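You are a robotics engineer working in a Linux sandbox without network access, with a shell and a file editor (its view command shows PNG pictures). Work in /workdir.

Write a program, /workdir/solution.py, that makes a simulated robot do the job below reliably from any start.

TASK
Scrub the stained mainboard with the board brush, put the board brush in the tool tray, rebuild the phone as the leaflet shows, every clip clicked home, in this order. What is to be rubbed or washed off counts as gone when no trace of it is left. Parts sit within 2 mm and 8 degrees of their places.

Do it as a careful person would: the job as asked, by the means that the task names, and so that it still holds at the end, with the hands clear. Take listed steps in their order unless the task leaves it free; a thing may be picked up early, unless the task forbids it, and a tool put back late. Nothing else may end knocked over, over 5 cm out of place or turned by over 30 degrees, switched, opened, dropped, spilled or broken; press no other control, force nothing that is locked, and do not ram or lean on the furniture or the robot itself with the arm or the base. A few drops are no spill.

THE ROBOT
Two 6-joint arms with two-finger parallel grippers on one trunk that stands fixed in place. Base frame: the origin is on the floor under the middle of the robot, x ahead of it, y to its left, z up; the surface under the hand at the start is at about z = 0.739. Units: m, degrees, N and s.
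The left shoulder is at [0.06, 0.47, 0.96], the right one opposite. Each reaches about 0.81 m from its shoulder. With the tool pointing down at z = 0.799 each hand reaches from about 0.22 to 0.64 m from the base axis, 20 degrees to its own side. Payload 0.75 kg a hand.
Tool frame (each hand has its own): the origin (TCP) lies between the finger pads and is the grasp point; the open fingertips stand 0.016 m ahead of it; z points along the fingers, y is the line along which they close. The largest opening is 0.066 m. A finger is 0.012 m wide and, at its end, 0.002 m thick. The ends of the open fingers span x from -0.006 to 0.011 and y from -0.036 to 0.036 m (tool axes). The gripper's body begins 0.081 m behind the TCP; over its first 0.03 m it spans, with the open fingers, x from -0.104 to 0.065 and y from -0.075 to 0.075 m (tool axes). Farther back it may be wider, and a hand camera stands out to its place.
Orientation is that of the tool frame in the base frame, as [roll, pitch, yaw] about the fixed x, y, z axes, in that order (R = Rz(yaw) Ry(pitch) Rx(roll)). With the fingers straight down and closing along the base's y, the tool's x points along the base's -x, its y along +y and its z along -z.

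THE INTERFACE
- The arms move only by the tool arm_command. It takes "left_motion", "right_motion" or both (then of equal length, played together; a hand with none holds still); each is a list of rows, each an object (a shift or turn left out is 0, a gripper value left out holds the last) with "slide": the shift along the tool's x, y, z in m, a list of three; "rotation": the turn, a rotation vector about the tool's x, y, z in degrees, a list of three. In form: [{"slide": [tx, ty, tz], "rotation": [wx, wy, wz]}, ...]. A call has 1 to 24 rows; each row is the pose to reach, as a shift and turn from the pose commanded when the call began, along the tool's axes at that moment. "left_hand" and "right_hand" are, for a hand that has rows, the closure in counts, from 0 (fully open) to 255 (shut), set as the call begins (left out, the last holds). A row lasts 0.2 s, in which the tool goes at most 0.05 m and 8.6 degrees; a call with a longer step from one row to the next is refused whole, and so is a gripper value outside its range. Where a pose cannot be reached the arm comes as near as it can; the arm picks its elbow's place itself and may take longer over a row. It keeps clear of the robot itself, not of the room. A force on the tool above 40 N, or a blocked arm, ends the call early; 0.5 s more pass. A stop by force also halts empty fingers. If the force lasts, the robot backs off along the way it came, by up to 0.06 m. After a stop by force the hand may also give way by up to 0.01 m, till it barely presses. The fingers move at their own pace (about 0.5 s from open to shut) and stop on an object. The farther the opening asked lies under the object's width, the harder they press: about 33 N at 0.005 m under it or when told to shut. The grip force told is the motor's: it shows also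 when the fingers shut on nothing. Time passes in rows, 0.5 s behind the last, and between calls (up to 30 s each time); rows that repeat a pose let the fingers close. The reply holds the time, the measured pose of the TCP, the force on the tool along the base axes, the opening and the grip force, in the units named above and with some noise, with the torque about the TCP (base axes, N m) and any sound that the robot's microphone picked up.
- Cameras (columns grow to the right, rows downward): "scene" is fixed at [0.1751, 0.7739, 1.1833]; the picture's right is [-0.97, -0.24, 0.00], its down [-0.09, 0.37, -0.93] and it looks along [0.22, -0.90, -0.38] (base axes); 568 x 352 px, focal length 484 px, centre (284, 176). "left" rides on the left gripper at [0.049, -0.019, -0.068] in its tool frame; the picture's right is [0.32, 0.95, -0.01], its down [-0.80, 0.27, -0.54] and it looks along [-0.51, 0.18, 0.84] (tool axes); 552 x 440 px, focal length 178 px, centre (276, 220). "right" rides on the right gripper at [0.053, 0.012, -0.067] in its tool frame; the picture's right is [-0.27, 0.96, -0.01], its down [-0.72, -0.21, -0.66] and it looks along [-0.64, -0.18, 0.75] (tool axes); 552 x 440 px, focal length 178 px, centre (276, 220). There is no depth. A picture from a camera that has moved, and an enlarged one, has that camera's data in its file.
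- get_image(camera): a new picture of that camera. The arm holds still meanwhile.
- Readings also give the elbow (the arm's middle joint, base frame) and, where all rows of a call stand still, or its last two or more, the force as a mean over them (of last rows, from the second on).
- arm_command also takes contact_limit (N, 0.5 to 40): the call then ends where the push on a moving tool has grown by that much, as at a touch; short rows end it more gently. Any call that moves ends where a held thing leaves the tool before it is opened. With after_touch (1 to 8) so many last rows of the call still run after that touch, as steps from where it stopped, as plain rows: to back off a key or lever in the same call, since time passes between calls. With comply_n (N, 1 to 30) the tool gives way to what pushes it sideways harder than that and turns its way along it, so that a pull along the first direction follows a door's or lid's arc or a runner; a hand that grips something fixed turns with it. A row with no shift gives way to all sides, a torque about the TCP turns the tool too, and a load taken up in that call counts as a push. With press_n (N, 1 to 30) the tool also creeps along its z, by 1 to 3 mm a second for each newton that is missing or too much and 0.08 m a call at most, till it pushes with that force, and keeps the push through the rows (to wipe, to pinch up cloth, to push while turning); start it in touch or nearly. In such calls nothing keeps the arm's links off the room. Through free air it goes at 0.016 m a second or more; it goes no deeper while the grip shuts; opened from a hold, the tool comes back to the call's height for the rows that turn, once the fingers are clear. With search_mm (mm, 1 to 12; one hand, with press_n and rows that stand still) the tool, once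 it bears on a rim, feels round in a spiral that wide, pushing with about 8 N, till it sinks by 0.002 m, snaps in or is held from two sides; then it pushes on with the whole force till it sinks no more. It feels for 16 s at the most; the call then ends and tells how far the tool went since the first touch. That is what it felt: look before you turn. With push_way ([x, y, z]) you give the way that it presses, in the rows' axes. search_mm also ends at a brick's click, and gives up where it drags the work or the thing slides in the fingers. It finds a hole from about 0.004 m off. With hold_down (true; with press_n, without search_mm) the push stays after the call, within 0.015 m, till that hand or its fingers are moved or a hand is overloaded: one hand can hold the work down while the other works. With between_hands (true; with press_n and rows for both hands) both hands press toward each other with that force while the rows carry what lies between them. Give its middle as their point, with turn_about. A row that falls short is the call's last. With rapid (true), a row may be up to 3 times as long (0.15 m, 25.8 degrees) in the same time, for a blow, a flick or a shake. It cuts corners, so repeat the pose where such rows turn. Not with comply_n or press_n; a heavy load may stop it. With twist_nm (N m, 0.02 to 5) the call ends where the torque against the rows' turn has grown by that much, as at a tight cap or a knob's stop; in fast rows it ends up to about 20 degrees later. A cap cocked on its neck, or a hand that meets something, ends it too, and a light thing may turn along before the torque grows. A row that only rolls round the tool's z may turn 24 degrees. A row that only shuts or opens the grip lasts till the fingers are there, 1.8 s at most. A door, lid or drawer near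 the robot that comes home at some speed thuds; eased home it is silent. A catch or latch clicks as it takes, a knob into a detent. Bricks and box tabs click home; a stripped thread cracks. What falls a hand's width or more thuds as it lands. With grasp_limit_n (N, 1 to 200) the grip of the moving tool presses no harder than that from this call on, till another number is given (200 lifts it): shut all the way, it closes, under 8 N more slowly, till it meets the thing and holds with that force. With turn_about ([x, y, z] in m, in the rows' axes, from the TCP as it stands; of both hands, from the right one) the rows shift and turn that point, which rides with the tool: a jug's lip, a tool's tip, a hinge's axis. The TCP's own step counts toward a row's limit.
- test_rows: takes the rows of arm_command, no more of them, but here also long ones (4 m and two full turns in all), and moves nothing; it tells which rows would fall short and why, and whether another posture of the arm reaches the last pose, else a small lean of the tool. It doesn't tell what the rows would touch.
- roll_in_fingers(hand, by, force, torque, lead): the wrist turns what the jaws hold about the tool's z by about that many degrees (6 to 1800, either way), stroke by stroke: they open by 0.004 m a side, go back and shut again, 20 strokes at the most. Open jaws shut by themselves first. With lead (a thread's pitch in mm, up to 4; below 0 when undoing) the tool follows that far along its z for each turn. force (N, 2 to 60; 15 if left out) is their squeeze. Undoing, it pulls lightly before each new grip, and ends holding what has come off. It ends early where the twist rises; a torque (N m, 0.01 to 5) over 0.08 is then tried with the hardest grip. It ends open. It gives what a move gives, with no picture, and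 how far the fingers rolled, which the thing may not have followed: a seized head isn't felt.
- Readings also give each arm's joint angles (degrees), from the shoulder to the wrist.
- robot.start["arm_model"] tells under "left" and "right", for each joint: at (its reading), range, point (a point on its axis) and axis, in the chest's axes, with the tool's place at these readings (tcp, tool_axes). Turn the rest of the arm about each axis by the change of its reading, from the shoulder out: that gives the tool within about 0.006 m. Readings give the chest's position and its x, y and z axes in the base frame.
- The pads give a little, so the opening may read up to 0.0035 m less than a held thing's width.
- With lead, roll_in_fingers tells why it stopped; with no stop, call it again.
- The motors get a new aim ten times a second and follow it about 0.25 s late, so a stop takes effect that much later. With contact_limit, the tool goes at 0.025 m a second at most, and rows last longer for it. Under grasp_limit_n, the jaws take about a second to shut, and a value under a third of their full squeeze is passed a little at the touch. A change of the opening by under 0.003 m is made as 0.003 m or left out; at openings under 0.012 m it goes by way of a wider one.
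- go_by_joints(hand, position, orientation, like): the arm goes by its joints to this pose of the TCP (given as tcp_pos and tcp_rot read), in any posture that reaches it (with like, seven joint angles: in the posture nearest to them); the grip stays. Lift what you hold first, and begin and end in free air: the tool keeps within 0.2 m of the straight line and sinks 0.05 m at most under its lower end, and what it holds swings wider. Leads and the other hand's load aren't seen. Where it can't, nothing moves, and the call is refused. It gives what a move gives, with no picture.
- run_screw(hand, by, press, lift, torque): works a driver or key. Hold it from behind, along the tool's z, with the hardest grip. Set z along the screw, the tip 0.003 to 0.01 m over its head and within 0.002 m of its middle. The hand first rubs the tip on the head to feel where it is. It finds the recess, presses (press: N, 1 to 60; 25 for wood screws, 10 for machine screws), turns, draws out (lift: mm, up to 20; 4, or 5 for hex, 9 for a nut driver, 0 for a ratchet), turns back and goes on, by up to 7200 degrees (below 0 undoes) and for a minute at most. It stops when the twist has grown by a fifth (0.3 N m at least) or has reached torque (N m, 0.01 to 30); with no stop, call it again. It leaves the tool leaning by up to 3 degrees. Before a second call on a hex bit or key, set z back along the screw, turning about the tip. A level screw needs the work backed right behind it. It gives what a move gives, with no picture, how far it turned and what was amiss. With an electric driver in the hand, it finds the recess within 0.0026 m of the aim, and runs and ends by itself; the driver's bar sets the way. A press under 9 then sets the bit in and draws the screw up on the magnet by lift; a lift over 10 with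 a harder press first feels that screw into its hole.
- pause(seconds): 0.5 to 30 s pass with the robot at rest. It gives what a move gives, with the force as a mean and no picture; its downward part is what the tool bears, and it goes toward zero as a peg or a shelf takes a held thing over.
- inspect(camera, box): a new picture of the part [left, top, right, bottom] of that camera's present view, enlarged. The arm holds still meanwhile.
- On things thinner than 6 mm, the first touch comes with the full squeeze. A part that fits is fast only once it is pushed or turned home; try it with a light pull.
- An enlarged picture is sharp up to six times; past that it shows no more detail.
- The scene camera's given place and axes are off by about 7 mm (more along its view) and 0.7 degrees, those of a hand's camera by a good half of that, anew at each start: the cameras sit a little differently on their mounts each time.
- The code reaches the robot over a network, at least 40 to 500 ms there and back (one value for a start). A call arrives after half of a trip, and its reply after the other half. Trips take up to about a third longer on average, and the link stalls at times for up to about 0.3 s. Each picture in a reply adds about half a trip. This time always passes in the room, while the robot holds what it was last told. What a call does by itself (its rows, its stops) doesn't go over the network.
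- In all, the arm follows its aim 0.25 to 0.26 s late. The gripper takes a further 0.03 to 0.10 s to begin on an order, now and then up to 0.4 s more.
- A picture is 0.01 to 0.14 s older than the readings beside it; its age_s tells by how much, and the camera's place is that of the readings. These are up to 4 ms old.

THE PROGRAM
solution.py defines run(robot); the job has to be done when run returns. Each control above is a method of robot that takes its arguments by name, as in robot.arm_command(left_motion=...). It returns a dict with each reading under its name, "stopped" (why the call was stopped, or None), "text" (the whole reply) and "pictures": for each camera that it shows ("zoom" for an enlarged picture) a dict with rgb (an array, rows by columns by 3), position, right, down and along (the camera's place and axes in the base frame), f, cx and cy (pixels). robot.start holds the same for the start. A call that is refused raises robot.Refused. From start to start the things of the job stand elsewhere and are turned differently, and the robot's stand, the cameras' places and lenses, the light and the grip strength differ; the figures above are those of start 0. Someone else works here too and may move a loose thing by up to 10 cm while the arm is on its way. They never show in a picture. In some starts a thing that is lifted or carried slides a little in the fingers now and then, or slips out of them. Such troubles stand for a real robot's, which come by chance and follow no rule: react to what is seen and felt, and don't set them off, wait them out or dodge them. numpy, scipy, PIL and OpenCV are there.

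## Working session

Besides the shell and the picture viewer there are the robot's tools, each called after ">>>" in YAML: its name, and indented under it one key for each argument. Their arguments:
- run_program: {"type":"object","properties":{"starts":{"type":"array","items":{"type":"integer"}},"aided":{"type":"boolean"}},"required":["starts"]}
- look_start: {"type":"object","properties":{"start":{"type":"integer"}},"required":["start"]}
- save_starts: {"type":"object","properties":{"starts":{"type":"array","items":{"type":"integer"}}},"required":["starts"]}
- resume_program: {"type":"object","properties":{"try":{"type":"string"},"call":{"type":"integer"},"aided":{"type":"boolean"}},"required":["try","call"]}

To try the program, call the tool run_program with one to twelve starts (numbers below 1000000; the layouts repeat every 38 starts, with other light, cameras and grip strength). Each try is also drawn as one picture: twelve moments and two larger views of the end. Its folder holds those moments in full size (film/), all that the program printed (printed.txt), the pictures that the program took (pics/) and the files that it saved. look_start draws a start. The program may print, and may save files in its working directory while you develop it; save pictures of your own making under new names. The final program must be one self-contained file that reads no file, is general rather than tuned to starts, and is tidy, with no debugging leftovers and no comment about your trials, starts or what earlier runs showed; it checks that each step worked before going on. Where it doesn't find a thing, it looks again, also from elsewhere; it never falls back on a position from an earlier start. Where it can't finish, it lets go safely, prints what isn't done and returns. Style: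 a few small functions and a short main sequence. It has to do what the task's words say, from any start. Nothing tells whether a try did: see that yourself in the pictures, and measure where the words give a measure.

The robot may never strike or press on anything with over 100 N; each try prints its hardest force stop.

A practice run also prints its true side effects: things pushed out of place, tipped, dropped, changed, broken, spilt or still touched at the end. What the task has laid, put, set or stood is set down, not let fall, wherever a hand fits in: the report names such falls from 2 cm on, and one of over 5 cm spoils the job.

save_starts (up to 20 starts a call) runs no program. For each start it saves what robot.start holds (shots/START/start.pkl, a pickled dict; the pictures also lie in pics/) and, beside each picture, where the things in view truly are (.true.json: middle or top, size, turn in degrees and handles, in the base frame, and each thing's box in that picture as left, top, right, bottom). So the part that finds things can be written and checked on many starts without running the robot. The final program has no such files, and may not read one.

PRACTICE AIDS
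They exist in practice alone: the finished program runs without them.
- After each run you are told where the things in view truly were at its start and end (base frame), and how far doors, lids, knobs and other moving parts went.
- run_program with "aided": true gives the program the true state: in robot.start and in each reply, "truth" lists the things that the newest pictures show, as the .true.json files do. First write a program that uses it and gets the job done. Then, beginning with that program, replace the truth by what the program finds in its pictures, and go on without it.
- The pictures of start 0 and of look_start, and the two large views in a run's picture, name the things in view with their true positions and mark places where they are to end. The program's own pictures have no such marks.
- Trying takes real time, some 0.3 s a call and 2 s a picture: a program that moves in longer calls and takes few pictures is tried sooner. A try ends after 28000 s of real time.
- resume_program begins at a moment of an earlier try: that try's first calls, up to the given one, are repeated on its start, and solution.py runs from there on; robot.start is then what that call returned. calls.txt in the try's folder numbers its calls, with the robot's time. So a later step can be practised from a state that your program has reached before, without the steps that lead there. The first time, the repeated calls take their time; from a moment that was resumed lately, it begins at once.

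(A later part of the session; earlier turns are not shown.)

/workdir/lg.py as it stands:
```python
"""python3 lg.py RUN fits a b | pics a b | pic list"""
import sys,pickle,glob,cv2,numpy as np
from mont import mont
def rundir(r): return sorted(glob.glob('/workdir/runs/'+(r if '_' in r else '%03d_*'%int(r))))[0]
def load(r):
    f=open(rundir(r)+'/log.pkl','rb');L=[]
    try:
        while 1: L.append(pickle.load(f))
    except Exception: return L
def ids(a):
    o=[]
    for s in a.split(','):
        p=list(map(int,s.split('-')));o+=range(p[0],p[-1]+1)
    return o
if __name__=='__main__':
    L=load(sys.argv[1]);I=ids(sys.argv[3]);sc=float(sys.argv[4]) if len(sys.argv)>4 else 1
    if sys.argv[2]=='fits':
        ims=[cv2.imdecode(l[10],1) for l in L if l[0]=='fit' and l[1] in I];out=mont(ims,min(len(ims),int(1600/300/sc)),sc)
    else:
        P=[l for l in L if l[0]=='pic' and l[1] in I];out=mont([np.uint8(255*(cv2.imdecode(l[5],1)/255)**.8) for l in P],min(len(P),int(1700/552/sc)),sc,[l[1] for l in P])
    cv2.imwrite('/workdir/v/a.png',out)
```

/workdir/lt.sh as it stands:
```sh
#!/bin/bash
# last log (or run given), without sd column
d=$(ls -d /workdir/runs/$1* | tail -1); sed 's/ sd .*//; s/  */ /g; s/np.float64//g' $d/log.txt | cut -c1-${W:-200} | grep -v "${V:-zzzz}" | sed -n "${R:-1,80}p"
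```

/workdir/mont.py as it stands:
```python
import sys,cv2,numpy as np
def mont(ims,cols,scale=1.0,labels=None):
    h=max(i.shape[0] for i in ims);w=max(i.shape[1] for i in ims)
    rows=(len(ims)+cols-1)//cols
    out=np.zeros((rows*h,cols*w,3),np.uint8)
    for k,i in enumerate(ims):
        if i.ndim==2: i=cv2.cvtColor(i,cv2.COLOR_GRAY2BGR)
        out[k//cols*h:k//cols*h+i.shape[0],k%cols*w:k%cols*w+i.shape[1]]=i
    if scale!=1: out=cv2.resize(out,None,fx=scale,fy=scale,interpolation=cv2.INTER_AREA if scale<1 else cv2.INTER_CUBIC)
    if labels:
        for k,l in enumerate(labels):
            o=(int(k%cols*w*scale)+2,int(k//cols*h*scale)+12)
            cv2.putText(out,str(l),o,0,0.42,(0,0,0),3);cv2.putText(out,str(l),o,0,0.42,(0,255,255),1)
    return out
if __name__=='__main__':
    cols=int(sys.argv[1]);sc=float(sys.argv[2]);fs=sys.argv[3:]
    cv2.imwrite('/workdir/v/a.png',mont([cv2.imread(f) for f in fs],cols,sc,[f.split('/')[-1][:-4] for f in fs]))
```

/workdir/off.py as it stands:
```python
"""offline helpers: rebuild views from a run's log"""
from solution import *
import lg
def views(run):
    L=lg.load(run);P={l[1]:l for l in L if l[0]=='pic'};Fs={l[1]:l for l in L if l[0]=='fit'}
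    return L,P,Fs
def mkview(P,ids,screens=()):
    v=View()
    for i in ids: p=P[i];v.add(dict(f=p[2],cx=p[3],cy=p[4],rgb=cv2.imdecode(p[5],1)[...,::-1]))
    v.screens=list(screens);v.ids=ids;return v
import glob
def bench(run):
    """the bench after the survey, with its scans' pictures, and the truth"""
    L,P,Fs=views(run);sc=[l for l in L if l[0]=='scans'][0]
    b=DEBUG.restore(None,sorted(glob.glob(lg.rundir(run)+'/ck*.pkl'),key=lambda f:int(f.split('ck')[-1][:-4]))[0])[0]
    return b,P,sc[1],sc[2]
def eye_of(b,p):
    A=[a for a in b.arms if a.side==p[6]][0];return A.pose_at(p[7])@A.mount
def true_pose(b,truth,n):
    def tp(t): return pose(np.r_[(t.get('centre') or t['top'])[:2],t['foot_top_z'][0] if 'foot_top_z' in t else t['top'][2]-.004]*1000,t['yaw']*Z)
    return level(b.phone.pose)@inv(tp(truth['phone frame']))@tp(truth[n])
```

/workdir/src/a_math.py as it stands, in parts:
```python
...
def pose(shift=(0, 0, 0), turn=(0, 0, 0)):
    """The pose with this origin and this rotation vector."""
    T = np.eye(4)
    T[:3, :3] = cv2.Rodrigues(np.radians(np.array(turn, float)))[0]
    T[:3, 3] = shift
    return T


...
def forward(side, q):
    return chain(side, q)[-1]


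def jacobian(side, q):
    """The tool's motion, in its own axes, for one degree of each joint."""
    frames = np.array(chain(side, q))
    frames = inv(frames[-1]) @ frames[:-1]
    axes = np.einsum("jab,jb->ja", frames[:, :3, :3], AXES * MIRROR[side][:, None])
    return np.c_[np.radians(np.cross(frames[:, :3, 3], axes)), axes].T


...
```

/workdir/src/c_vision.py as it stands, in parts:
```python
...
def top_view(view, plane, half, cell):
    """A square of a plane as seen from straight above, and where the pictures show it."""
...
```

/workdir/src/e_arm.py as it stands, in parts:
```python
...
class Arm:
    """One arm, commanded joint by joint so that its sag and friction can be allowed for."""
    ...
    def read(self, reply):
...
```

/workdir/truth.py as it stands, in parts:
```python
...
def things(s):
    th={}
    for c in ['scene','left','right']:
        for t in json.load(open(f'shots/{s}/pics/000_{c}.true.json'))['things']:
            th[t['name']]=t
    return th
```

```bash
cd /workdir && ls runs | tail -20 && ls runs/029_start35 && ls start0/pics && cat truth.py && python3 -c "
from truth import things
import pprint
t=things(35)
for k,v in (t.items() if isinstance(t,dict) else enumerate(t)): print(k,{a:b for a,b in v.items() if a not in ('box','name')})" | cut -c1-260
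```

```text
024_start36
025_start36
026_start36
027_start12
027_start36
028_start36
029_start35
029_start36
030_start12
030_start18
030_start19
030_start20
030_start21
030_start26
030_start28
030_start29
030_start4
030_start53
030_start71
030_start9
calls.txt
ck1134.pkl
ck1157.pkl
ck1300.pkl
ck1402.pkl
ck240.pkl
ck363.pkl
ck466.pkl
ck68.pkl
ck683.pkl
ck800.pkl
ck803.pkl
ck905.pkl
ck908.pkl
ck976.pkl
film
film.png
log.pkl
log.txt
pics
printed.txt
solution.py
000_left.json
000_left.png
000_right.json
000_right.png
000_scene.json
000_scene.png
import json,collections,numpy as np
def things(s):
    th={}
    for c in ['scene','left','right']:
        for t in json.load(open(f'shots/{s}/pics/000_{c}.true.json'))['things']:
            th[t['name']]=t
    return th
board brush {'centre': [0.285, -0.037, 0.74], 'size': [0.179, 0.015, 0.016], 'yaw': -112.0, 'tilt': 0, 'foot_top_z': [0.732, 0.747]}
stained mainboard {'centre': [0.471, 0.143, 0.746], 'size': [0.059, 0.064, 0.003], 'yaw': -100.0, 'tilt': 0, 'foot_top_z': [0.745, 0.748]}
tool tray {'top': [0.224, -0.307, 0.736], 'size': [0.229, 0.06], 'yaw': -99.0}
earpiece {'centre': [0.561, -0.005, 0.747], 'size': [0.008, 0.014, 0.004], 'yaw': -100.0, 'tilt': 0, 'foot_top_z': [0.745, 0.748]}
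charging board {'centre': [0.497, 0.065, 0.747], 'size': [0.02, 0.035, 0.004], 'yaw': 86.0, 'tilt': 0, 'foot_top_z': [0.745, 0.749]}
flat battery {'centre': [0.386, -0.388, 0.747], 'size': [0.074, 0.055, 0.005], 'yaw': -96.0, 'tilt': 0, 'foot_top_z': [0.745, 0.75]}
wide camera {'centre': [0.465, 0.001, 0.739], 'size': [0.011, 0.011, 0.006], 'yaw': 36.0, 'tilt': 0, 'foot_top_z': [0.736, 0.742]}
loudspeaker {'centre': [0.434, 0.07, 0.747], 'size': [0.02, 0.027, 0.005], 'yaw': -116.0, 'tilt': 0, 'foot_top_z': [0.745, 0.749]}
link ribbon {'centre': [0.305, -0.376, 0.746], 'size': [0.066, 0.006, 0.002], 'yaw': 84.0, 'tilt': 0, 'foot_top_z': [0.745, 0.747]}
board shield {'centre': [0.321, -0.494, 0.746], 'size': [0.032, 0.06, 0.001], 'yaw': 62.0, 'tilt': 0, 'foot_top_z': [0.745, 0.746]}
fingerprint sensor {'centre': [0.429, 0.016, 0.746], 'size': [0.012, 0.012, 0.002], 'yaw': 88.0, 'tilt': 0, 'foot_top_z': [0.745, 0.747]}
back cover {'centre': [0.457, -0.449, 0.749], 'size': [0.15, 0.068, 0.002], 'yaw': 76.0, 'tilt': 0, 'foot_top_z': [0.748, 0.75]}
camera bezel {'centre': [0.387, -0.5, 0.746], 'size': [0.034, 0.019, 0.002], 'yaw': 77.0, 'tilt': 0, 'foot_top_z': [0.745, 0.747]}
small parts tray {'centre': [0.507, 0.086, 0.739], 'size': [0.24, 0.22, 0.015], 'yaw': -100.0, 'tilt': 0, 'foot_top_z': [0.732, 0.747]}
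phone frame {'centre': [0.414, -0.167, 0.756], 'size': [0.152, 0.07, 0.009], 'yaw': -88.0, 'tilt': 0, 'foot_top_z': [0.752, 0.761]}
phone jig {'centre': [0.414, -0.167, 0.745], 'size': [0.194, 0.11, 0.026], 'yaw': -88.0, 'tilt': 0, 'foot_top_z': [0.732, 0.758]}
```

```bash
cd /workdir && cat > t4.py <<'E'
from off import *
import sys
def ortho(run,cell=1.0):
    b,P,sc,tr=bench(run)
    acc=np.zeros((1200,1200,3));wt=np.zeros((1200,1200))
    for ids,screens,eye,centre,half in sc:
        v=mkview(P,ids,screens);eye=eye_of(b,P[ids[-1]])
        im,sh=top_view(v,inv(eye)@pose([480,-30,b.belief.table+8]),600,1.0)
        yy,xx=np.mgrid[-600:600,-600:600]
        w=sh/(1+(np.hypot(xx+480-centre[0],yy-30-centre[1])/100)**8)
        acc+=im*w[...,None];wt+=w
    im=(acc/np.maximum(wt,1e-12)[...,None]-12).clip(0,255)
    im=np.uint8(255*(im/255)**.8)[:,250:1000].transpose(1,0,2)[::-1,::-1,::-1]
    return np.ascontiguousarray(im)
cv2.imwrite('v/a.png',ortho(sys.argv[1]))
E
python3 t4.py 030_start4
```

```text
(no output)
```

View /workdir/v/a.png

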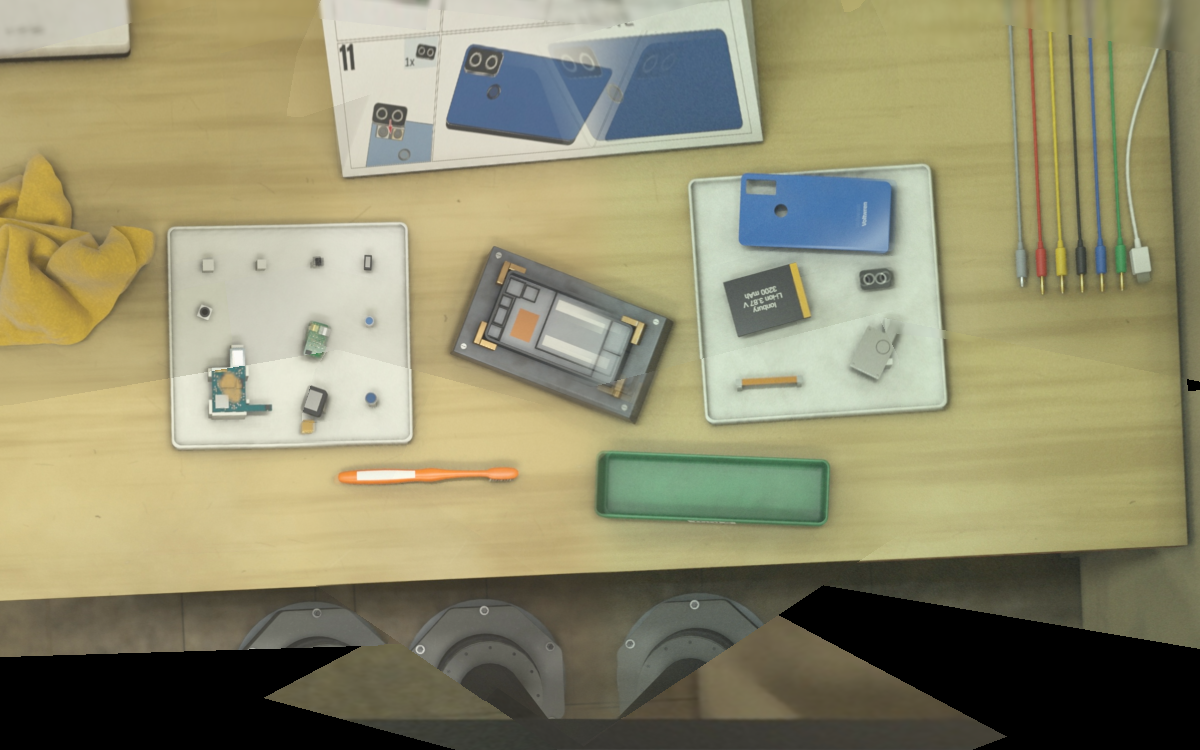

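```bash
cd /workdir && cat > t5.py <<'E'
from truth import things
import numpy as np,collections
R=collections.defaultdict(list)
for s in range(38):
    t=things(s)
    for tr in ('small parts tray','large parts tray'):
        if tr not in t: continue
        T=t[tr];a=np.radians(T['yaw']);M=np.array([[np.cos(a),np.sin(a)],[-np.sin(a),np.cos(a)]])
        for n,v in t.items():
            if 'centre' not in v or n==tr: continue
            p=M@(np.array(v['centre'][:2])-T['centre'][:2])*1000
            if abs(p).max()<125 and 'e camera' not in n[2:] and 'main c' not in n or (n=='selfie camera' and abs(p).max()<125): R[tr[:5],n].append((*np.round(p/3).astype(int)*3,))
for k,v in R.items(): print(k,[(tuple(map(int,a)),b) for a,b in collections.Counter(v).most_common(7)],len(v))
print({n for s in range(38) for n in things(s)})
E
python3 t5.py; ls runs/029_start35/film; grep -n CHECK runs/029_start35/log.txt | tr '\n' ' '; grep -c . runs/029_start35/log.txt; grep 'fit.*bezel' runs/029_start3[56]/log.txt | cut -c1-100 | head -20
```

```text
('small', 'stained mainboard') [((-51, -45), 12), ((-48, -45), 10)] 22
('small', 'charging board') [((27, -6), 4), ((24, -6), 3), ((21, -3), 2), ((30, -3), 2), ((27, -3), 2), ((24, -9), 2), ((30, -6), 2)] 22
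('small', 'loudspeaker') [((27, -69), 5), ((24, -69), 3), ((24, -66), 3), ((21, -66), 2), ((27, -66), 2), ((30, -66), 2), ((30, -69), 1)] 22
('small', 'fingerprint sensor') [((81, -66), 5), ((81, -69), 4), ((78, -69), 3), ((78, -66), 3), ((84, -72), 1), ((78, -72), 1)] 17
('small', 'earpiece') [((81, 69), 2), ((81, 72), 1)] 3
('small', 'coin motor') [((84, 9), 2)] 2
('large', 'flat battery') [((-60, 0), 1), ((-57, 0), 1), ((-63, -6), 1), ((-51, -3), 1), ((-57, -3), 1)] 5
('large', 'link ribbon') [((-51, -81), 2), ((-54, -81), 1), ((-57, -90), 1), ((-54, -84), 1)] 5
('large', 'board shield') [((51, -54), 2), ((51, -48), 1), ((54, -60), 1), ((54, -54), 1)] 5
('large', 'back cover') [((0, 75), 1), ((3, 69), 1), ((0, 81), 1), ((0, 72), 1), ((3, 72), 1)] 5
('large', 'camera bezel') [((51, 9), 1), ((48, 9), 1), ((57, 12), 1), ((48, 12), 1), ((54, 3), 1)] 5
{'loudspeaker', 'camera bezel', 'phone jig', 'flat battery', 'screen cloth', 'board shield', 'wide camera', 'main camera', 'back cover', 'earpiece', 'stained mainboard', 'fingerprint sensor', 'board brush', 'selfie camera', 'phone frame', 'tool tray', 'coin motor', 'charging board', 'small parts tray', 'link ribbon', 'large parts tray'}
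00_0s.png
01_52s.png
02_107s.png
03_168s.png
04_261s.png
05_403s.png
06_615s.png
07_759s.png
08_938s.png
09_1154s.png
10_1419s.png
11_1727s.png
19:[68] CHECKPOINT selfie camera 65:[240] CHECKPOINT coin motor 99:[363] CHECKPOINT earpiece 133:[466] CHECKPOINT wide camera 180:[683] CHECKPOINT main camera 215:[800] CHECKPOINT stained mainboard 217:[803] CHECKPOINT loudspeaker 252:[905] CHECKPOINT charging board 254:[908] CHECKPOINT flat battery 280:[976] CHECKPOINT link ribbon 324:[1134] CHECKPOINT board shield 339:[1157] CHECKPOINT fingerprint sensor 366:[1300] CHECKPOINT back cover 397:[1402] CHECKPOINT camera bezel 419
runs/029_start35/log.txt:[1405]   fit 232 pic 268 r camera bezel  q 0.88 s 2.1 [0.72 0.1  0.98 0.03 
runs/029_start35/log.txt:[1408]   fit 233 pic 269 r camera bezel  q 0.89 s 2.0 [-0.45  0.08 -0.47 -0
runs/029_start35/log.txt:[1411]   fit 234 pic 270 r camera bezel  q 0.83 s 1.8 [ 0.29 -0.26  0.22 -0
runs/029_start35/log.txt:[1417]   fit 235 pic 271 r camera bezel  q 0.84 s 1.4 [ 0.23 -0.06 -0.03  0
runs/029_start35/log.txt:[1419]   fit 236 pic 272 r camera bezel held q 0.83 s 0.9 [-0.37 -0.33  0.0
runs/029_start35/log.txt:[1422]   fit 237 pic 273 r camera bezel held q 0.84 s 0.2 [-0.01  0.02  0.0
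runs/029_start35/log.txt:[1435]   fit 240 pic 279 r camera bezel held q 0.82 s 0.3 [ 0.01  0.02  0.0
runs/029_start35/log.txt:[1470]   fit 242 pic 281 r camera bezel held q 0.81 s 0.7 [ 0.   -0.    0.0
```

```bash
cd /workdir && python3 - <<'E'
import re
for r in ('35','36'):
    L=open(f'runs/029_start{r}/log.txt').read().split('\n');o=[]
    for i,l in enumerate(L):
        if '] held' in l: m=re.search(r'pic (\d+) \w (.*) held',L[i-1]);o.append((m[1],m[2]))
    print(r,o)
E
python3 - <<'E'
import cv2
a=cv2.imread('/workdir/runs/029_start35/film.png');print(a.shape);print(cv2.imread('/workdir/runs/029_start35/film/11_1727s.png').shape)
E
cd /workdir; V='fit\|steer' R=1,200 W=230 ./lt.sh 029_start35 | grep -A12 'CHECKPOINT \(flat\|link\|back\|camera\|finger\)' | head -60
```

```text
35 [('38', 'selfie camera'), ('67', 'coin motor'), ('88', 'earpiece'), ('111', 'wide camera'), ('140', 'main camera'), ('163', 'loudspeaker'), ('186', 'flat battery'), ('204', 'link ribbon'), ('231', 'board shield'), ('237', 'fingerprint sensor'), ('254', 'back cover'), ('273', 'camera bezel')]
36 [('38', 'selfie camera'), ('54', 'coin motor'), ('60', 'earpiece'), ('85', 'wide camera'), ('108', 'main camera'), ('129', 'stained mainboard'), ('152', 'loudspeaker'), ('177', 'charging board'), ('200', 'link ribbon'), ('225', 'fingerprint sensor')]
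(1000, 1280, 3)
(400, 640, 3)
[908] CHECKPOINT flat battery
[908] plan flat battery right [-180. 0.] 54.8 [0.05 0.03 0. ]
[930] before [ 0.18 -0.6 -0.16 -0.5 -0.69 0.3 ] [ 7.1 3.1 -5.6]
[931] opening 54.1 54.8
[936] held [-0.43 -0. -0.1 -0.85 -0.5 0.23] 54.1
[963] hover [ 0.14 -0.07 6.95 0.28 -0.89 0.03] [ 6.1 5.8 -5.8]
[973] TROUBLE flat battery the flat battery is not where it was
[976] CHECKPOINT link ribbon
[976] plan link ribbon right [0. 0.] 6 [0.06 0.03 0. ]
[991] before [-0.61 0.06 -0.04 -0.25 0.75 0.49] [0.6 1.5 2.6]
[992] opening 5.1000000000000005 6
[996] held [ 0.33 -0.13 0.04 0.27 -0.11 -0.03] 5.1000000000000005
[1038] hover [-0.15 -0.5 5.59 -1.17 -0.28 -0.03] [-0.8 0.9 -0.3]
[1051] hover [-0.09 -0.11 6.74 -1.77 -0.2 0.23] [ 4.9 3.4 -5.3]
[1061] laid [ 0.22 -0.07 1.59 -2.21 -0.06 0.09] [ 27. -28. 7. 180.] tilt 0 h 2
[1075] press [ 52.2 -24.4 8.5] [-225. 12.] [ 4.21 -2.86 -1.76] [ 4.99 -2.7 -2.44] 3:3.2/3 10:-1.8/4 16:-2.1/8 22:-2.3/12 28:-2.4/16 34:-2.4/20 10:-2.6/4
[1106] press [ -7.8 -24.4 8.5] [-225. 12.] [ 0.89 -0.09 2.06] [ 1.27 -0.62 1.96] 3:2.2/2 10:2.1/9 16:2.0/12 22:2.0/18 28:2.0/22 34:2.0/26 10:1.7/9
[1124] press [ 22.2 -24.4 8.4] [-225. 12.] [ 2.23 -2.66 -1.67] [ 3.67 -2.43 -1.98] 3:2.7/4 10:-1.7/3 16:-1.9/10 22:-2.0/16 28:-2.1/18 34:-2.0/22 10:-2.0/4
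[1134] PRESSED link ribbon 1 [ 2.32 0.72 -2.76 -7. 0.05 -0.02] [ 18. -29.6 3. 180. ] tilt 0 h 1 t 1322.0 28.021851702
[1134] CHECKPOINT board shield
--
[1157] CHECKPOINT fingerprint sensor
[1157] plan fingerprint sensor right [-30. 15.] 11.8 [0.14 0.14 0. ]
[1214] before [ 3.1 -1.78 4.67 1.13 -1.85 0.29] [1.6 0.8 2.8]
[1215] opening 11.0 11.8
[1220] held [ 3.1 -2.02 4.5 2.71 -0.16 0.21] 11.0
[1269] hover [ 0.28 0.66 6.33 -1.72 0.65 0.04] [ 1.6 1.5 -5.9]
[1292] hover [-0.04 -0.07 6.39 -2.19 0.63 0.01] [1.6 0.5 3.4]
[1297] TROUBLE fingerprint sensor the phone frame is not where it was
[1300] CHECKPOINT back cover
[1300] plan back cover right [-180. 0.] 49.3 [0.11 0.02 0. ]
[1322] before [-0.18 0.04 -0.04 -0.06 0.15 0.02] [ 2.9 -0.7 -2.4]
[1323] opening 48.099999999999994 49.3
[1327] held [ 0.23 -0.91 -0.1 -0.24 0.08 -0.56] 48.099999999999994
[1365] hover [ 0.22 -0.13 4.7 0.83 -0.47 -0.2 ] [ 6.5 5.8 -3.2]
[1377] hover [-0.15 -0.07 4.4 0.39 0.01 0.22] [ 1.4 2.2 -1.9]
[1394] hover [ 0.24 0.15 4.49 -0.42 -0.05 0.08] [ 5.5 5. -6.1]
[1399] TROUBLE back cover the phone frame is not where it was
[1402] CHECKPOINT camera bezel
[1402] plan camera bezel right [-90. 0.] 33.9 [0. 0.02 0. ]
[1417] before [ 0.36 -0.56 0.15 -0.74 -0.21 -0.1 ] [ 0.2 -0.4 -4.2]
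[1418] opening 33.300000000000004 33.9
[1422] held [-0.03 -0.86 0.26 -0.4 0.19 0.03] 33.300000000000004
[1470] hover [-0.07 0.18 2.35 -0.48 0.46 -0.09] [-0.5 -0.3 -1.6]
[1475] TROUBLE camera bezel the phone frame is not where it was
```

View /workdir/runs/029_start35/film.png

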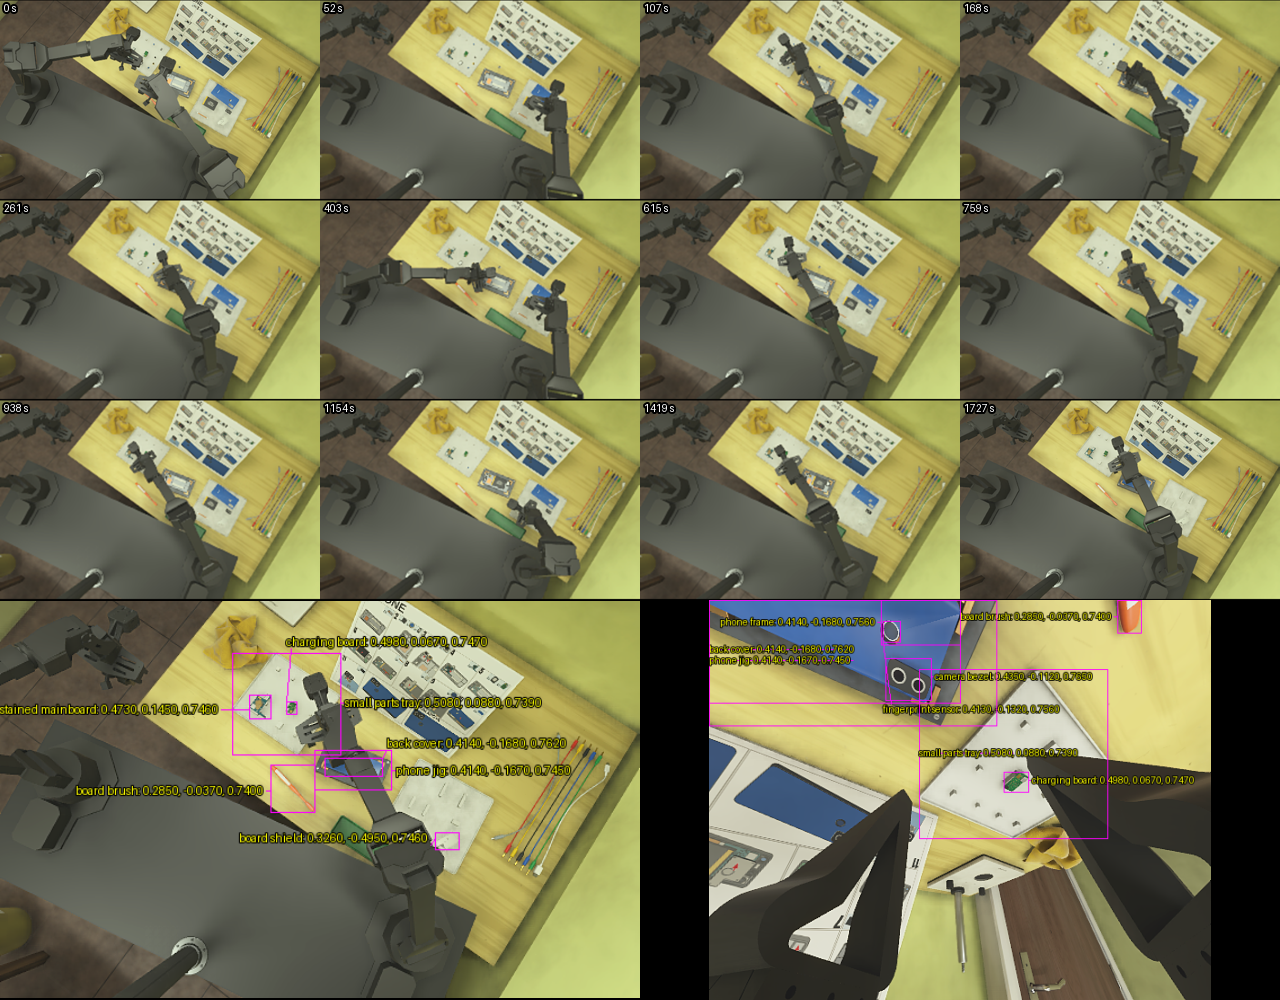

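```bash
cd /workdir && cat > t6.py <<'E'
from off import *
L=lg.load('029_start35')
for l in L:
    if l[0]=='steer' and 1190<l[1]<1216:
        for e,q,c in l[2][:14]: print(e[:3],q,c-q)
rows=[]
for r in ('029_start35','029_start36'):
  for l in lg.load(r):
    if l[0]=='move' and l[5][2]>12:
        _,n,side,c,q,F,T,t=l;J=jacobian(side,q);R=forward(side,q)[:3,:3]
        tau=(c-q-Arm.SAG)*Arm.STIFFNESS
        w=np.linalg.solve(np.degrees(J.T),tau);Fm=-R@w[:3]
        rows.append((n,F,Fm,np.round(q)))
for r in rows[::9]: print(*r)
n=[len(l[2])-1 for r in ('029_start35','029_start36') for l in lg.load(r) if l[0]=='steer'];print(n,sum(n))
E
python3 t6.py
```

```text
[ 1.63  5.1  -0.88] [52.58 57.73 54.7  -0.97 54.18 -4.4 ] [-0.23  0.06 -1.48  0.16  0.08 -0.11]
[ 1.41  5.05 -0.74] [52.11 57.78 54.66  0.71 54.17 -5.29] [ 0.27 -0.25 -0.13  0.28 -0.88 -0.34]
[ 1.16  5.05 -0.71] [52.26 57.7  54.86  0.19 53.87 -5.7 ] [ 0.82 -0.1  -0.37 -0.18 -0.57  0.08]
[ 0.9   4.91 -0.64] [51.82 57.77 54.77  1.82 53.9  -6.4 ] [ 0.41 -0.17 -0.09  0.33 -0.81 -0.35]
[ 0.7   4.92 -0.8 ] [52.09 57.73 54.82  0.87 53.79 -6.22] [ 0.95 -0.08 -0.22 -0.03 -0.64  0.15]
[ 0.68  4.73 -0.99] [52.29 57.71 54.81  0.2  53.81 -6.08] [ 1.03 -0.05 -0.16  0.13 -0.72  0.52]
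[ 0.65  4.63 -0.95] [51.93 57.72 54.82  1.54 53.81 -6.86] [ 0.57  0.02 -0.18  0.51 -0.7  -0.03]
[ 0.6   4.59 -1.  ] [52.09 57.72 54.81  0.99 53.8  -6.71] [ 1.2   0.08 -0.17 -0.16 -0.73  0.63]
[ 0.5   4.61 -0.98] [52.13 57.68 54.88  0.83 53.68 -6.59] [ 1.35  0.17 -0.25 -0.31 -0.61  0.77]
[ 0.41  4.57 -0.96] [52.24 57.69 54.87  0.44 53.66 -6.28] [ 1.37  0.19 -0.16 -0.03 -0.68  0.59]
[ 0.47  4.5  -0.88] [51.97 57.58 55.16  1.44 53.36 -6.57] [ 0.75  0.37 -0.47  0.81 -0.33 -0.47]
[ 0.29  4.54 -0.95] [52.21 57.56 55.18  0.6  53.28 -6.19] [ 1.39  0.31 -0.19  0.12 -0.61  0.35]
[ 0.23  4.52 -1.16] [52.39 57.53 55.19 -0.08 53.26 -5.66] [ 1.41  0.39 -0.19  0.31 -0.6   0.25]
[ 0.24  4.38 -0.92] [52.08 57.57 55.17  1.11 53.28 -6.17] [ 0.91  0.4  -0.15  0.65 -0.62 -0.34]
227 [ 2.1  3.3 16.5] [-3.28 -3.   23.44] [46. 41. 85. -2. 44. -1.]
490 [-13.4 -16.1  12.6] [-6.46 -8.4  10.73] [52. 63. 46. -8. 59. 18.]
670 [ 5.2  6.5 18. ] [ 1.52  2.1  23.1 ] [43. 40. 86. -1. 44. -5.]
787 [-2.4  1.  17.1] [ 5.87  7.05 22.95] [45. 42. 83. -1. 46. -3.]
1102 [ 1.9  3.8 12.2] [-3.94 -2.96 22.07] [ 43.  31. 105.  -0.  34.  -5.]
1183 [-1.6 -6.4 13.3] [-11.2  -17.67  13.67] [52. 58. 55.  1. 53. -6.]
1192 [ 0.4 -5.1 13.6] [-14.02 -21.4   15.4 ] [52. 58. 54.  1. 54. -6.]
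341 [ 5.8 -6.3 20.8] [-10.33   7.36  28.04] [39. 49. 67. -0. 52. -7.]
641 [ 7.7 -8.8 15.7] [  9.53 -11.76  21.78] [49. 54. 57. -3. 48.  5.]
869 [ 5.8 -8.4 12.1] [-3.83  4.12 14.8 ] [ 50.  51.  63.   1.  54. -12.]
998 [-3.5  1.5 25.6] [-0.38 -1.27 33.  ] [42. 46. 72. -1. 50. -5.]
[4, 17, 12, 26, 36, 3, 3, 1, 14, 39, 3, 5, 2, 23, 6, 4, 3, 37, 28, 27, 40, 7, 5, 2, 31, 20, 1, 23, 9, 3, 4, 2, 8, 12, 1, 2, 27, 11, 3, 18, 5, 1, 1, 5, 40, 34, 21, 9, 1, 22, 10, 15, 1, 2, 33, 0, 2, 7, 1, 9, 1, 5, 40, 16, 1, 2, 1, 8, 5, 1, 0, 11, 4, 3, 0, 20, 9, 6, 1, 28, 12, 7, 2, 4, 31, 3, 1, 11, 17, 3, 8, 6, 1, 3, 18, 11, 6] 1047
```

```bash
cd /workdir && sed -n '324,352p' runs/029_start35/log.txt | sed 's/  */ /g' | cut -c1-190; python3 lg.py 029_start35 fits 186-200 0.8
```

```text
[1134] CHECKPOINT board shield
[1134] plan board shield right [-90. 0.] 32.2 [0.01 0.21 0. ]
[1137] fit 194 pic 226 r board shield q 0.56 s 3.0 [ 1.24 -1.22 1. -0.03 0.07 0.06] sd [1.58 1.67 0.38 0.13 0.12 1.51]
[1140] fit 195 pic 227 r board shield q 0.65 s 1.2 [-0.34 -0.01 0.06 -0.03 0.01 -0. ] sd [0.29 0.33 0.29 0.13 0.11 0.14]
[1143] fit 196 pic 228 r board shield q 0.61 s 1.6 [ 0.26 -0.14 0.24 -0.07 0.03 0.03] sd [0.26 0.27 0.27 0.12 0.11 0.11]
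[1144] steer 1 from [ 2.93 1.39 -1.53 0.05 -0.03 0.32] to [-0.5 0.15 -0.6 -0.22 0.88 0.48] q [ -5. 15. 138. -2. 28. 23.]
[1146] steer 1 from [-2.21 -0.74 -0.87 -0.01 0.48 -0.2 ] to [-0.48 -0.18 -0.46 0.04 0.05 -0.02] q [ -5. 17. 137. -2. 27. 24.]
[1147] fit 197 pic 229 r board shield q 0.61 s 2.7 [ 0.41 0.13 0.05 -0.01 0.03 0.03] sd [0.16 0.18 0.19 0.11 0.11 0.08]
[1147] before [ 0.14 0.58 -0.44 -0.02 0.07 0.03] [-0.9 0.8 3.4]
[1148] opening 31.7 32.2
[1150] fit 198 pic 230 r board shield held q 0.66 s 1.7 [-0.11 -0.74 0.32 -0.39 0.2 -0.64] sd [0.7 0.7 0.26 1. 1. 2. ]
[1153] fit 199 pic 231 r board shield held q 0.75 s 1.1 [ 0.02 0.11 0.19 0.23 -0.26 0.06] sd [0.2 0.22 0.18 2.01 2.02 1. ]
[1153] held [ 0.05 -0.06 0.05 -0.19 0. -0.55] 31.7
[1154] TEXT ['stopped in row 4 (right hand): the held thing left the tool; the commanded pose is now the measured one']
[1154] TROUBLE board shield stopped in row 4 (right hand): the held thing left the tool; the commanded pose is now the measured one
[1157] CHECKPOINT fingerprint sensor
[1157] plan fingerprint sensor right [-30. 15.] 11.8 [0.14 0.14 0. ]
[1160] fit 200 pic 232 r fingerprint sensor q 0.45 s 0.5 [ 0.71 0.3 0.04 0.01 -0.02 -0.03] sd [1.64 1.69 0.49 0.14 0.14 1.51]
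[1163] fit 201 pic 233 r fingerprint sensor q 0.45 s 2.3 [ 0.52 0.19 0.48 0.07 -0.01 0.02] sd [0.3 0.34 0.43 0.14 0.14 1.46]
[1166] fit 202 pic 234 r fingerprint sensor q 0.48 s 2.0 [ 0.35 0.36 -0.24 0.01 0.02 -0.08] sd [0.29 0.25 0.32 0.13 0.14 1.41]
[1171] steer 5 from [ 7.36 -1.2 8. -0.01 -1.5 -0.32] to [ 0.09 0.09 0.8 0.25 1.11 -0.01] q [53. 56. 56. -1. 53. -4.]
[1212] steer 40 from [ 1.63 5.1 -0.88 0.04 -0.13 0.48] to [ 2.57 -0.23 3.46 1.97 -0.85 0.35] q [54. 59. 54. -4. 55. -2.]
[1214] fit 203 pic 235 r fingerprint sensor q 0.50 s 2.9 [ 0.92 0.07 0.52 -0. -0.03 -0.08] sd [0.4 0.38 0.38 0.14 0.14 1.37]
[1214] before [ 3.1 -1.78 4.67 1.13 -1.85 0.29] [1.6 0.8 2.8]
[1215] opening 11.0 11.8
[1217] fit 204 pic 236 r fingerprint sensor held q 0.71 s 1.9 [-0.02 -0.21 -0.13 1.32 1.16 -0.05] sd [0.7 0.7 0.26 1. 1. 2. ]
[1220] fit 205 pic 237 r fingerprint sensor held q 0.71 s 0.4 [ 0.03 -0.03 -0.04 0.26 0.52 -0.07] sd [0.3 0.27 0.24 2.08 2.07 2.15]
[1220] held [ 3.1 -2.02 4.5 2.71 -0.16 0.21] 11.0
[1225] fit 206 pic 239 r phone frame q 0.41 s 3.6 [ 1.5 0.02 -0.87 -0.1 -0.16 -0.01] sd [0.66 0.69 0.44 0.1 0.11 0.12]
```

View /workdir/v/a.png

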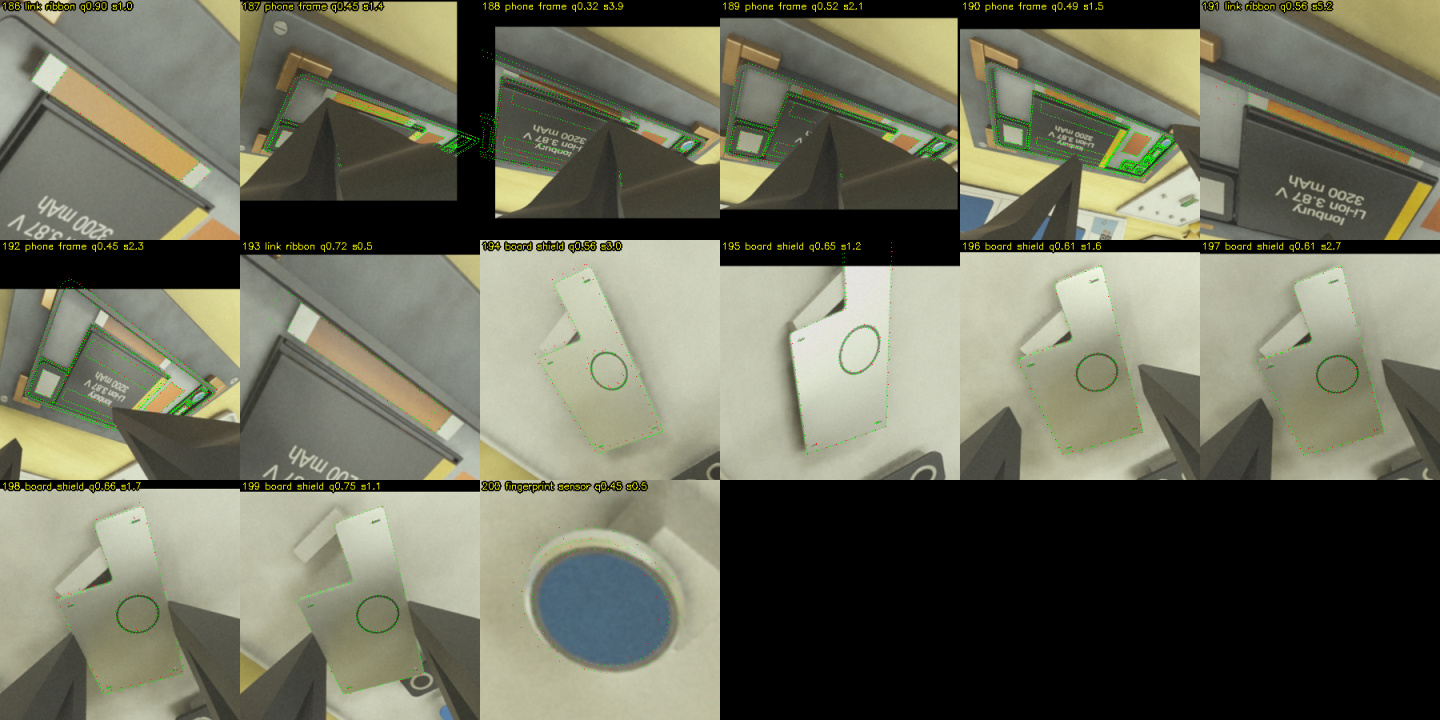

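```bash
cd /workdir && cat > t7.py <<'E'
from off import *
def data(r):
    last={};o=[]
    for l in lg.load(r):
        if l[0]=='move':
            _,n,side,c,q,F,T,t=l
            if side in last and F[2]<9: o.append((side=='left',*c,*q,*last[side][1],*last[side][0],t-last[side][2]))
            last[side]=(c,q,t)
    return np.array(o)
W,H=400,260;ims=[]
for r in ('029_start35','029_start36'):
    D=data(r);c,q,q0,c0=D[:,1:7],D[:,7:13],D[:,13:19],D[:,19:25]
    s=np.sin(np.radians(np.c_[q[:,1]+11,q[:,1]+q[:,2],q[:,1]+q[:,2]+q[:,4]]))
    lev=[q[:,1]/70,s@[.6,.4,.08],s@[0,.85,.15],q[:,3]/60+.5,s[:,2]/1.5+.4,q[:,5]/300+.5]
    for j in range(6):
        im=np.full((H,W,3),255,np.uint8);mid=Arm.SAG[j];sc=[120,60,90,120,120,120][j]
        for v in (0,-Arm.FRICTION[j],Arm.FRICTION[j]): cv2.line(im,(0,int(H/2-v*sc)),(W,int(H/2-v*sc)),(180,180,180))
        for x,y,d,lf in zip(lev[j],c[:,j]-q[:,j],q[:,j]-q0[:,j],D[:,0]):
            if abs(d)<.06: continue
            col=((0,0,255) if d>1 else (0,170,255)) if d>0 else ((255,0,0) if d<-1 else (200,200,0))
            cv2.circle(im,(int(x*W*.95),int(H/2-(y-mid)*sc)),2 if lf else 1,col,1 if lf else -1)
        cv2.putText(im,r[-2:]+' j%d'%(j+1),(3,12),0,.45,(0,0,0));ims.append(im)
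from mont import mont
cv2.imwrite('v/a.png',mont(ims,3,1))
E
python3 t7.py
```

```text
(no output)
```

View /workdir/v/a.png

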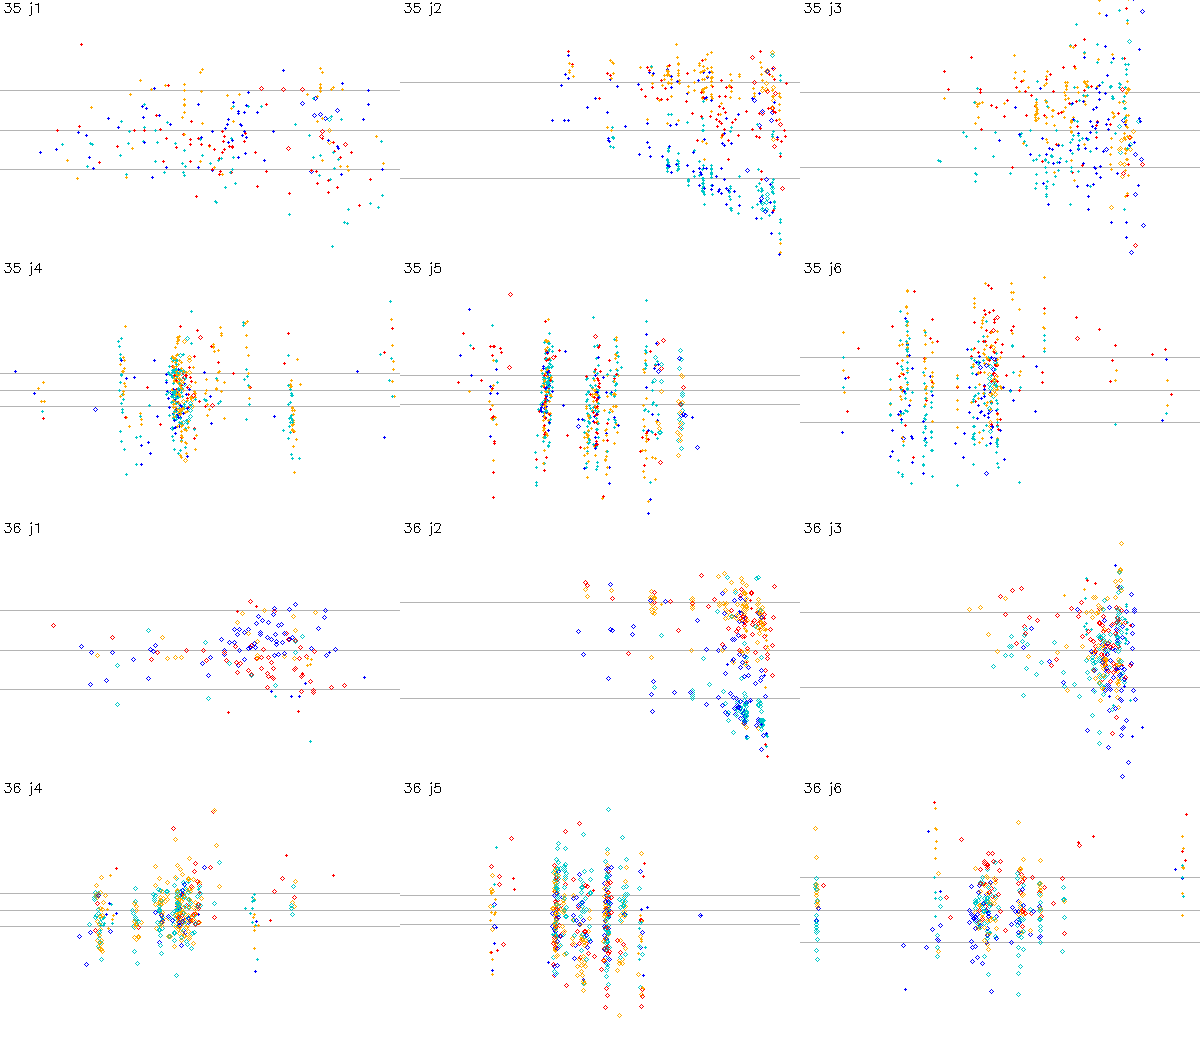

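```bash
cd /workdir && cat > t8.py <<'E'
from off import *
import sys
r=sys.argv[1]
M=[l for l in lg.load(r) if l[0]=='move' and l[5][2]<9]
sw=[int(l.split()[0]) for l in open(lg.rundir(r)+'/calls.txt') if 'go_by_joints' in l]
H=150;N=M[-1][1]+5;k=1500/N;im=np.full((H*6,1500,3),255,np.uint8)
for s in sw: cv2.line(im,(int(s*k),0),(int(s*k),H*6),(0,200,0))
for j in range(6):
    cv2.line(im,(0,H*j+H//2),(1500,H*j+H//2),(180,180,180));cv2.line(im,(0,H*j),(1500,H*j),(0,0,0))
    for l in M:
        y=l[3][j]-l[4][j]-Arm.SAG[j];cv2.circle(im,(int(l[1]*k),int(H*j+H/2-np.clip(y*[60,40,50,70,70,70][j],-74,74))),1,(0,0,255) if l[2]=='left' else (255,0,0),-1)
cv2.imwrite('v/a.png',im)
E
head -c 600 runs/029_start35/calls.txt; python3 t8.py 029_start35
```

```text
1 2.1 s go_by_joints
2 4.0 s go_by_joints
3 5.3 s pause
4 5.5 s get_image
5 9.1 s arm_command
6 10.5 s arm_command
7 10.7 s inspect
8 11.2 s inspect
9 12.9 s arm_command
10 13.2 s inspect
11 13.7 s inspect
12 15.4 s arm_command
13 15.7 s inspect
14 17.9 s arm_command
15 19.1 s pause
16 19.4 s inspect
17 19.8 s inspect
18 25.8 s arm_command
19 27.0 s pause
20 27.3 s inspect
21 27.7 s inspect
22 33.4 s arm_command
23 34.6 s pause
24 34.9 s inspect
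25 35.3 s inspect
26 39.0 s arm_command
27 40.3 s pause
28 41.5 s pause
29 41.8 s inspect
30 42.2 s inspect
31 45.3 s arm_command
32 46.6 s pause
33 4
```

View /workdir/v/a.png

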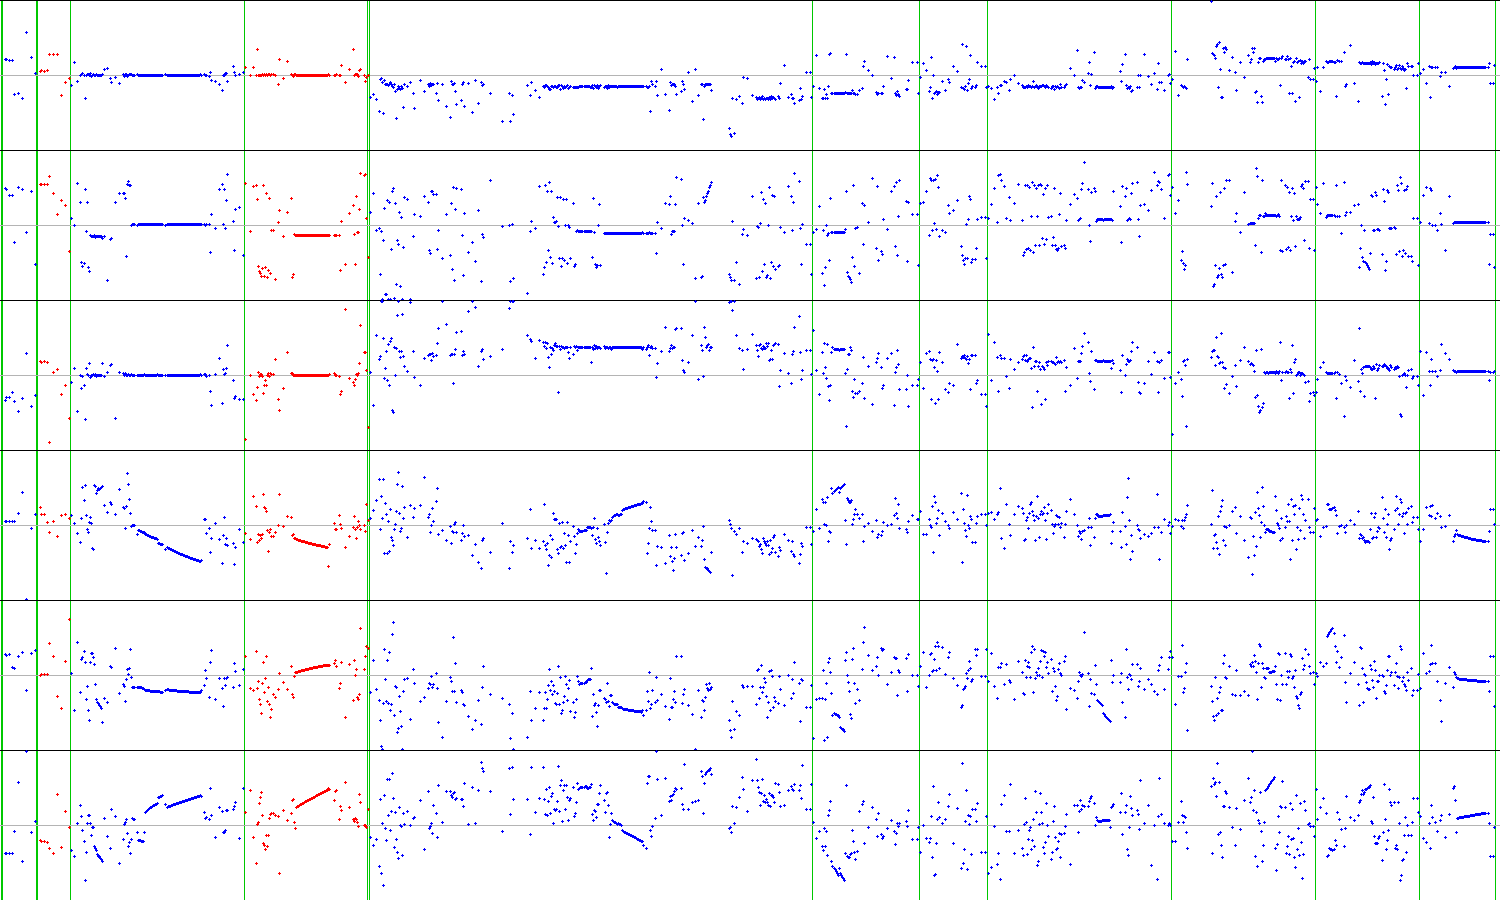

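```bash
cd /workdir && cat > t9.py <<'E'
from off import *
import re
from mont import mont
ims=[]
for s in (4,9,12,18,19,20,21,26,28,29,53,71):
    r='030_start%d'%s;b,P,sc,tr=bench(r)
    for m in re.finditer(r'\] (\w+ camera) pics to (\d+) (\d+)',open(lg.rundir(r)+'/log.txt').read()):
        for i in (int(m[2])-1,int(m[2])):
            im=cv2.imdecode(P[i][5],1)[:,56:496];im=cv2.resize(im,(165,165),interpolation=cv2.INTER_AREA);cv2.putText(im,'%d %s %s'%(s,m[1][0],m[3]),(2,12),0,.45,(0,0,255));ims.append(im)
cv2.imwrite('v/a.png',mont(ims,10,1))
E
python3 t9.py
```

```text
(no output)
```

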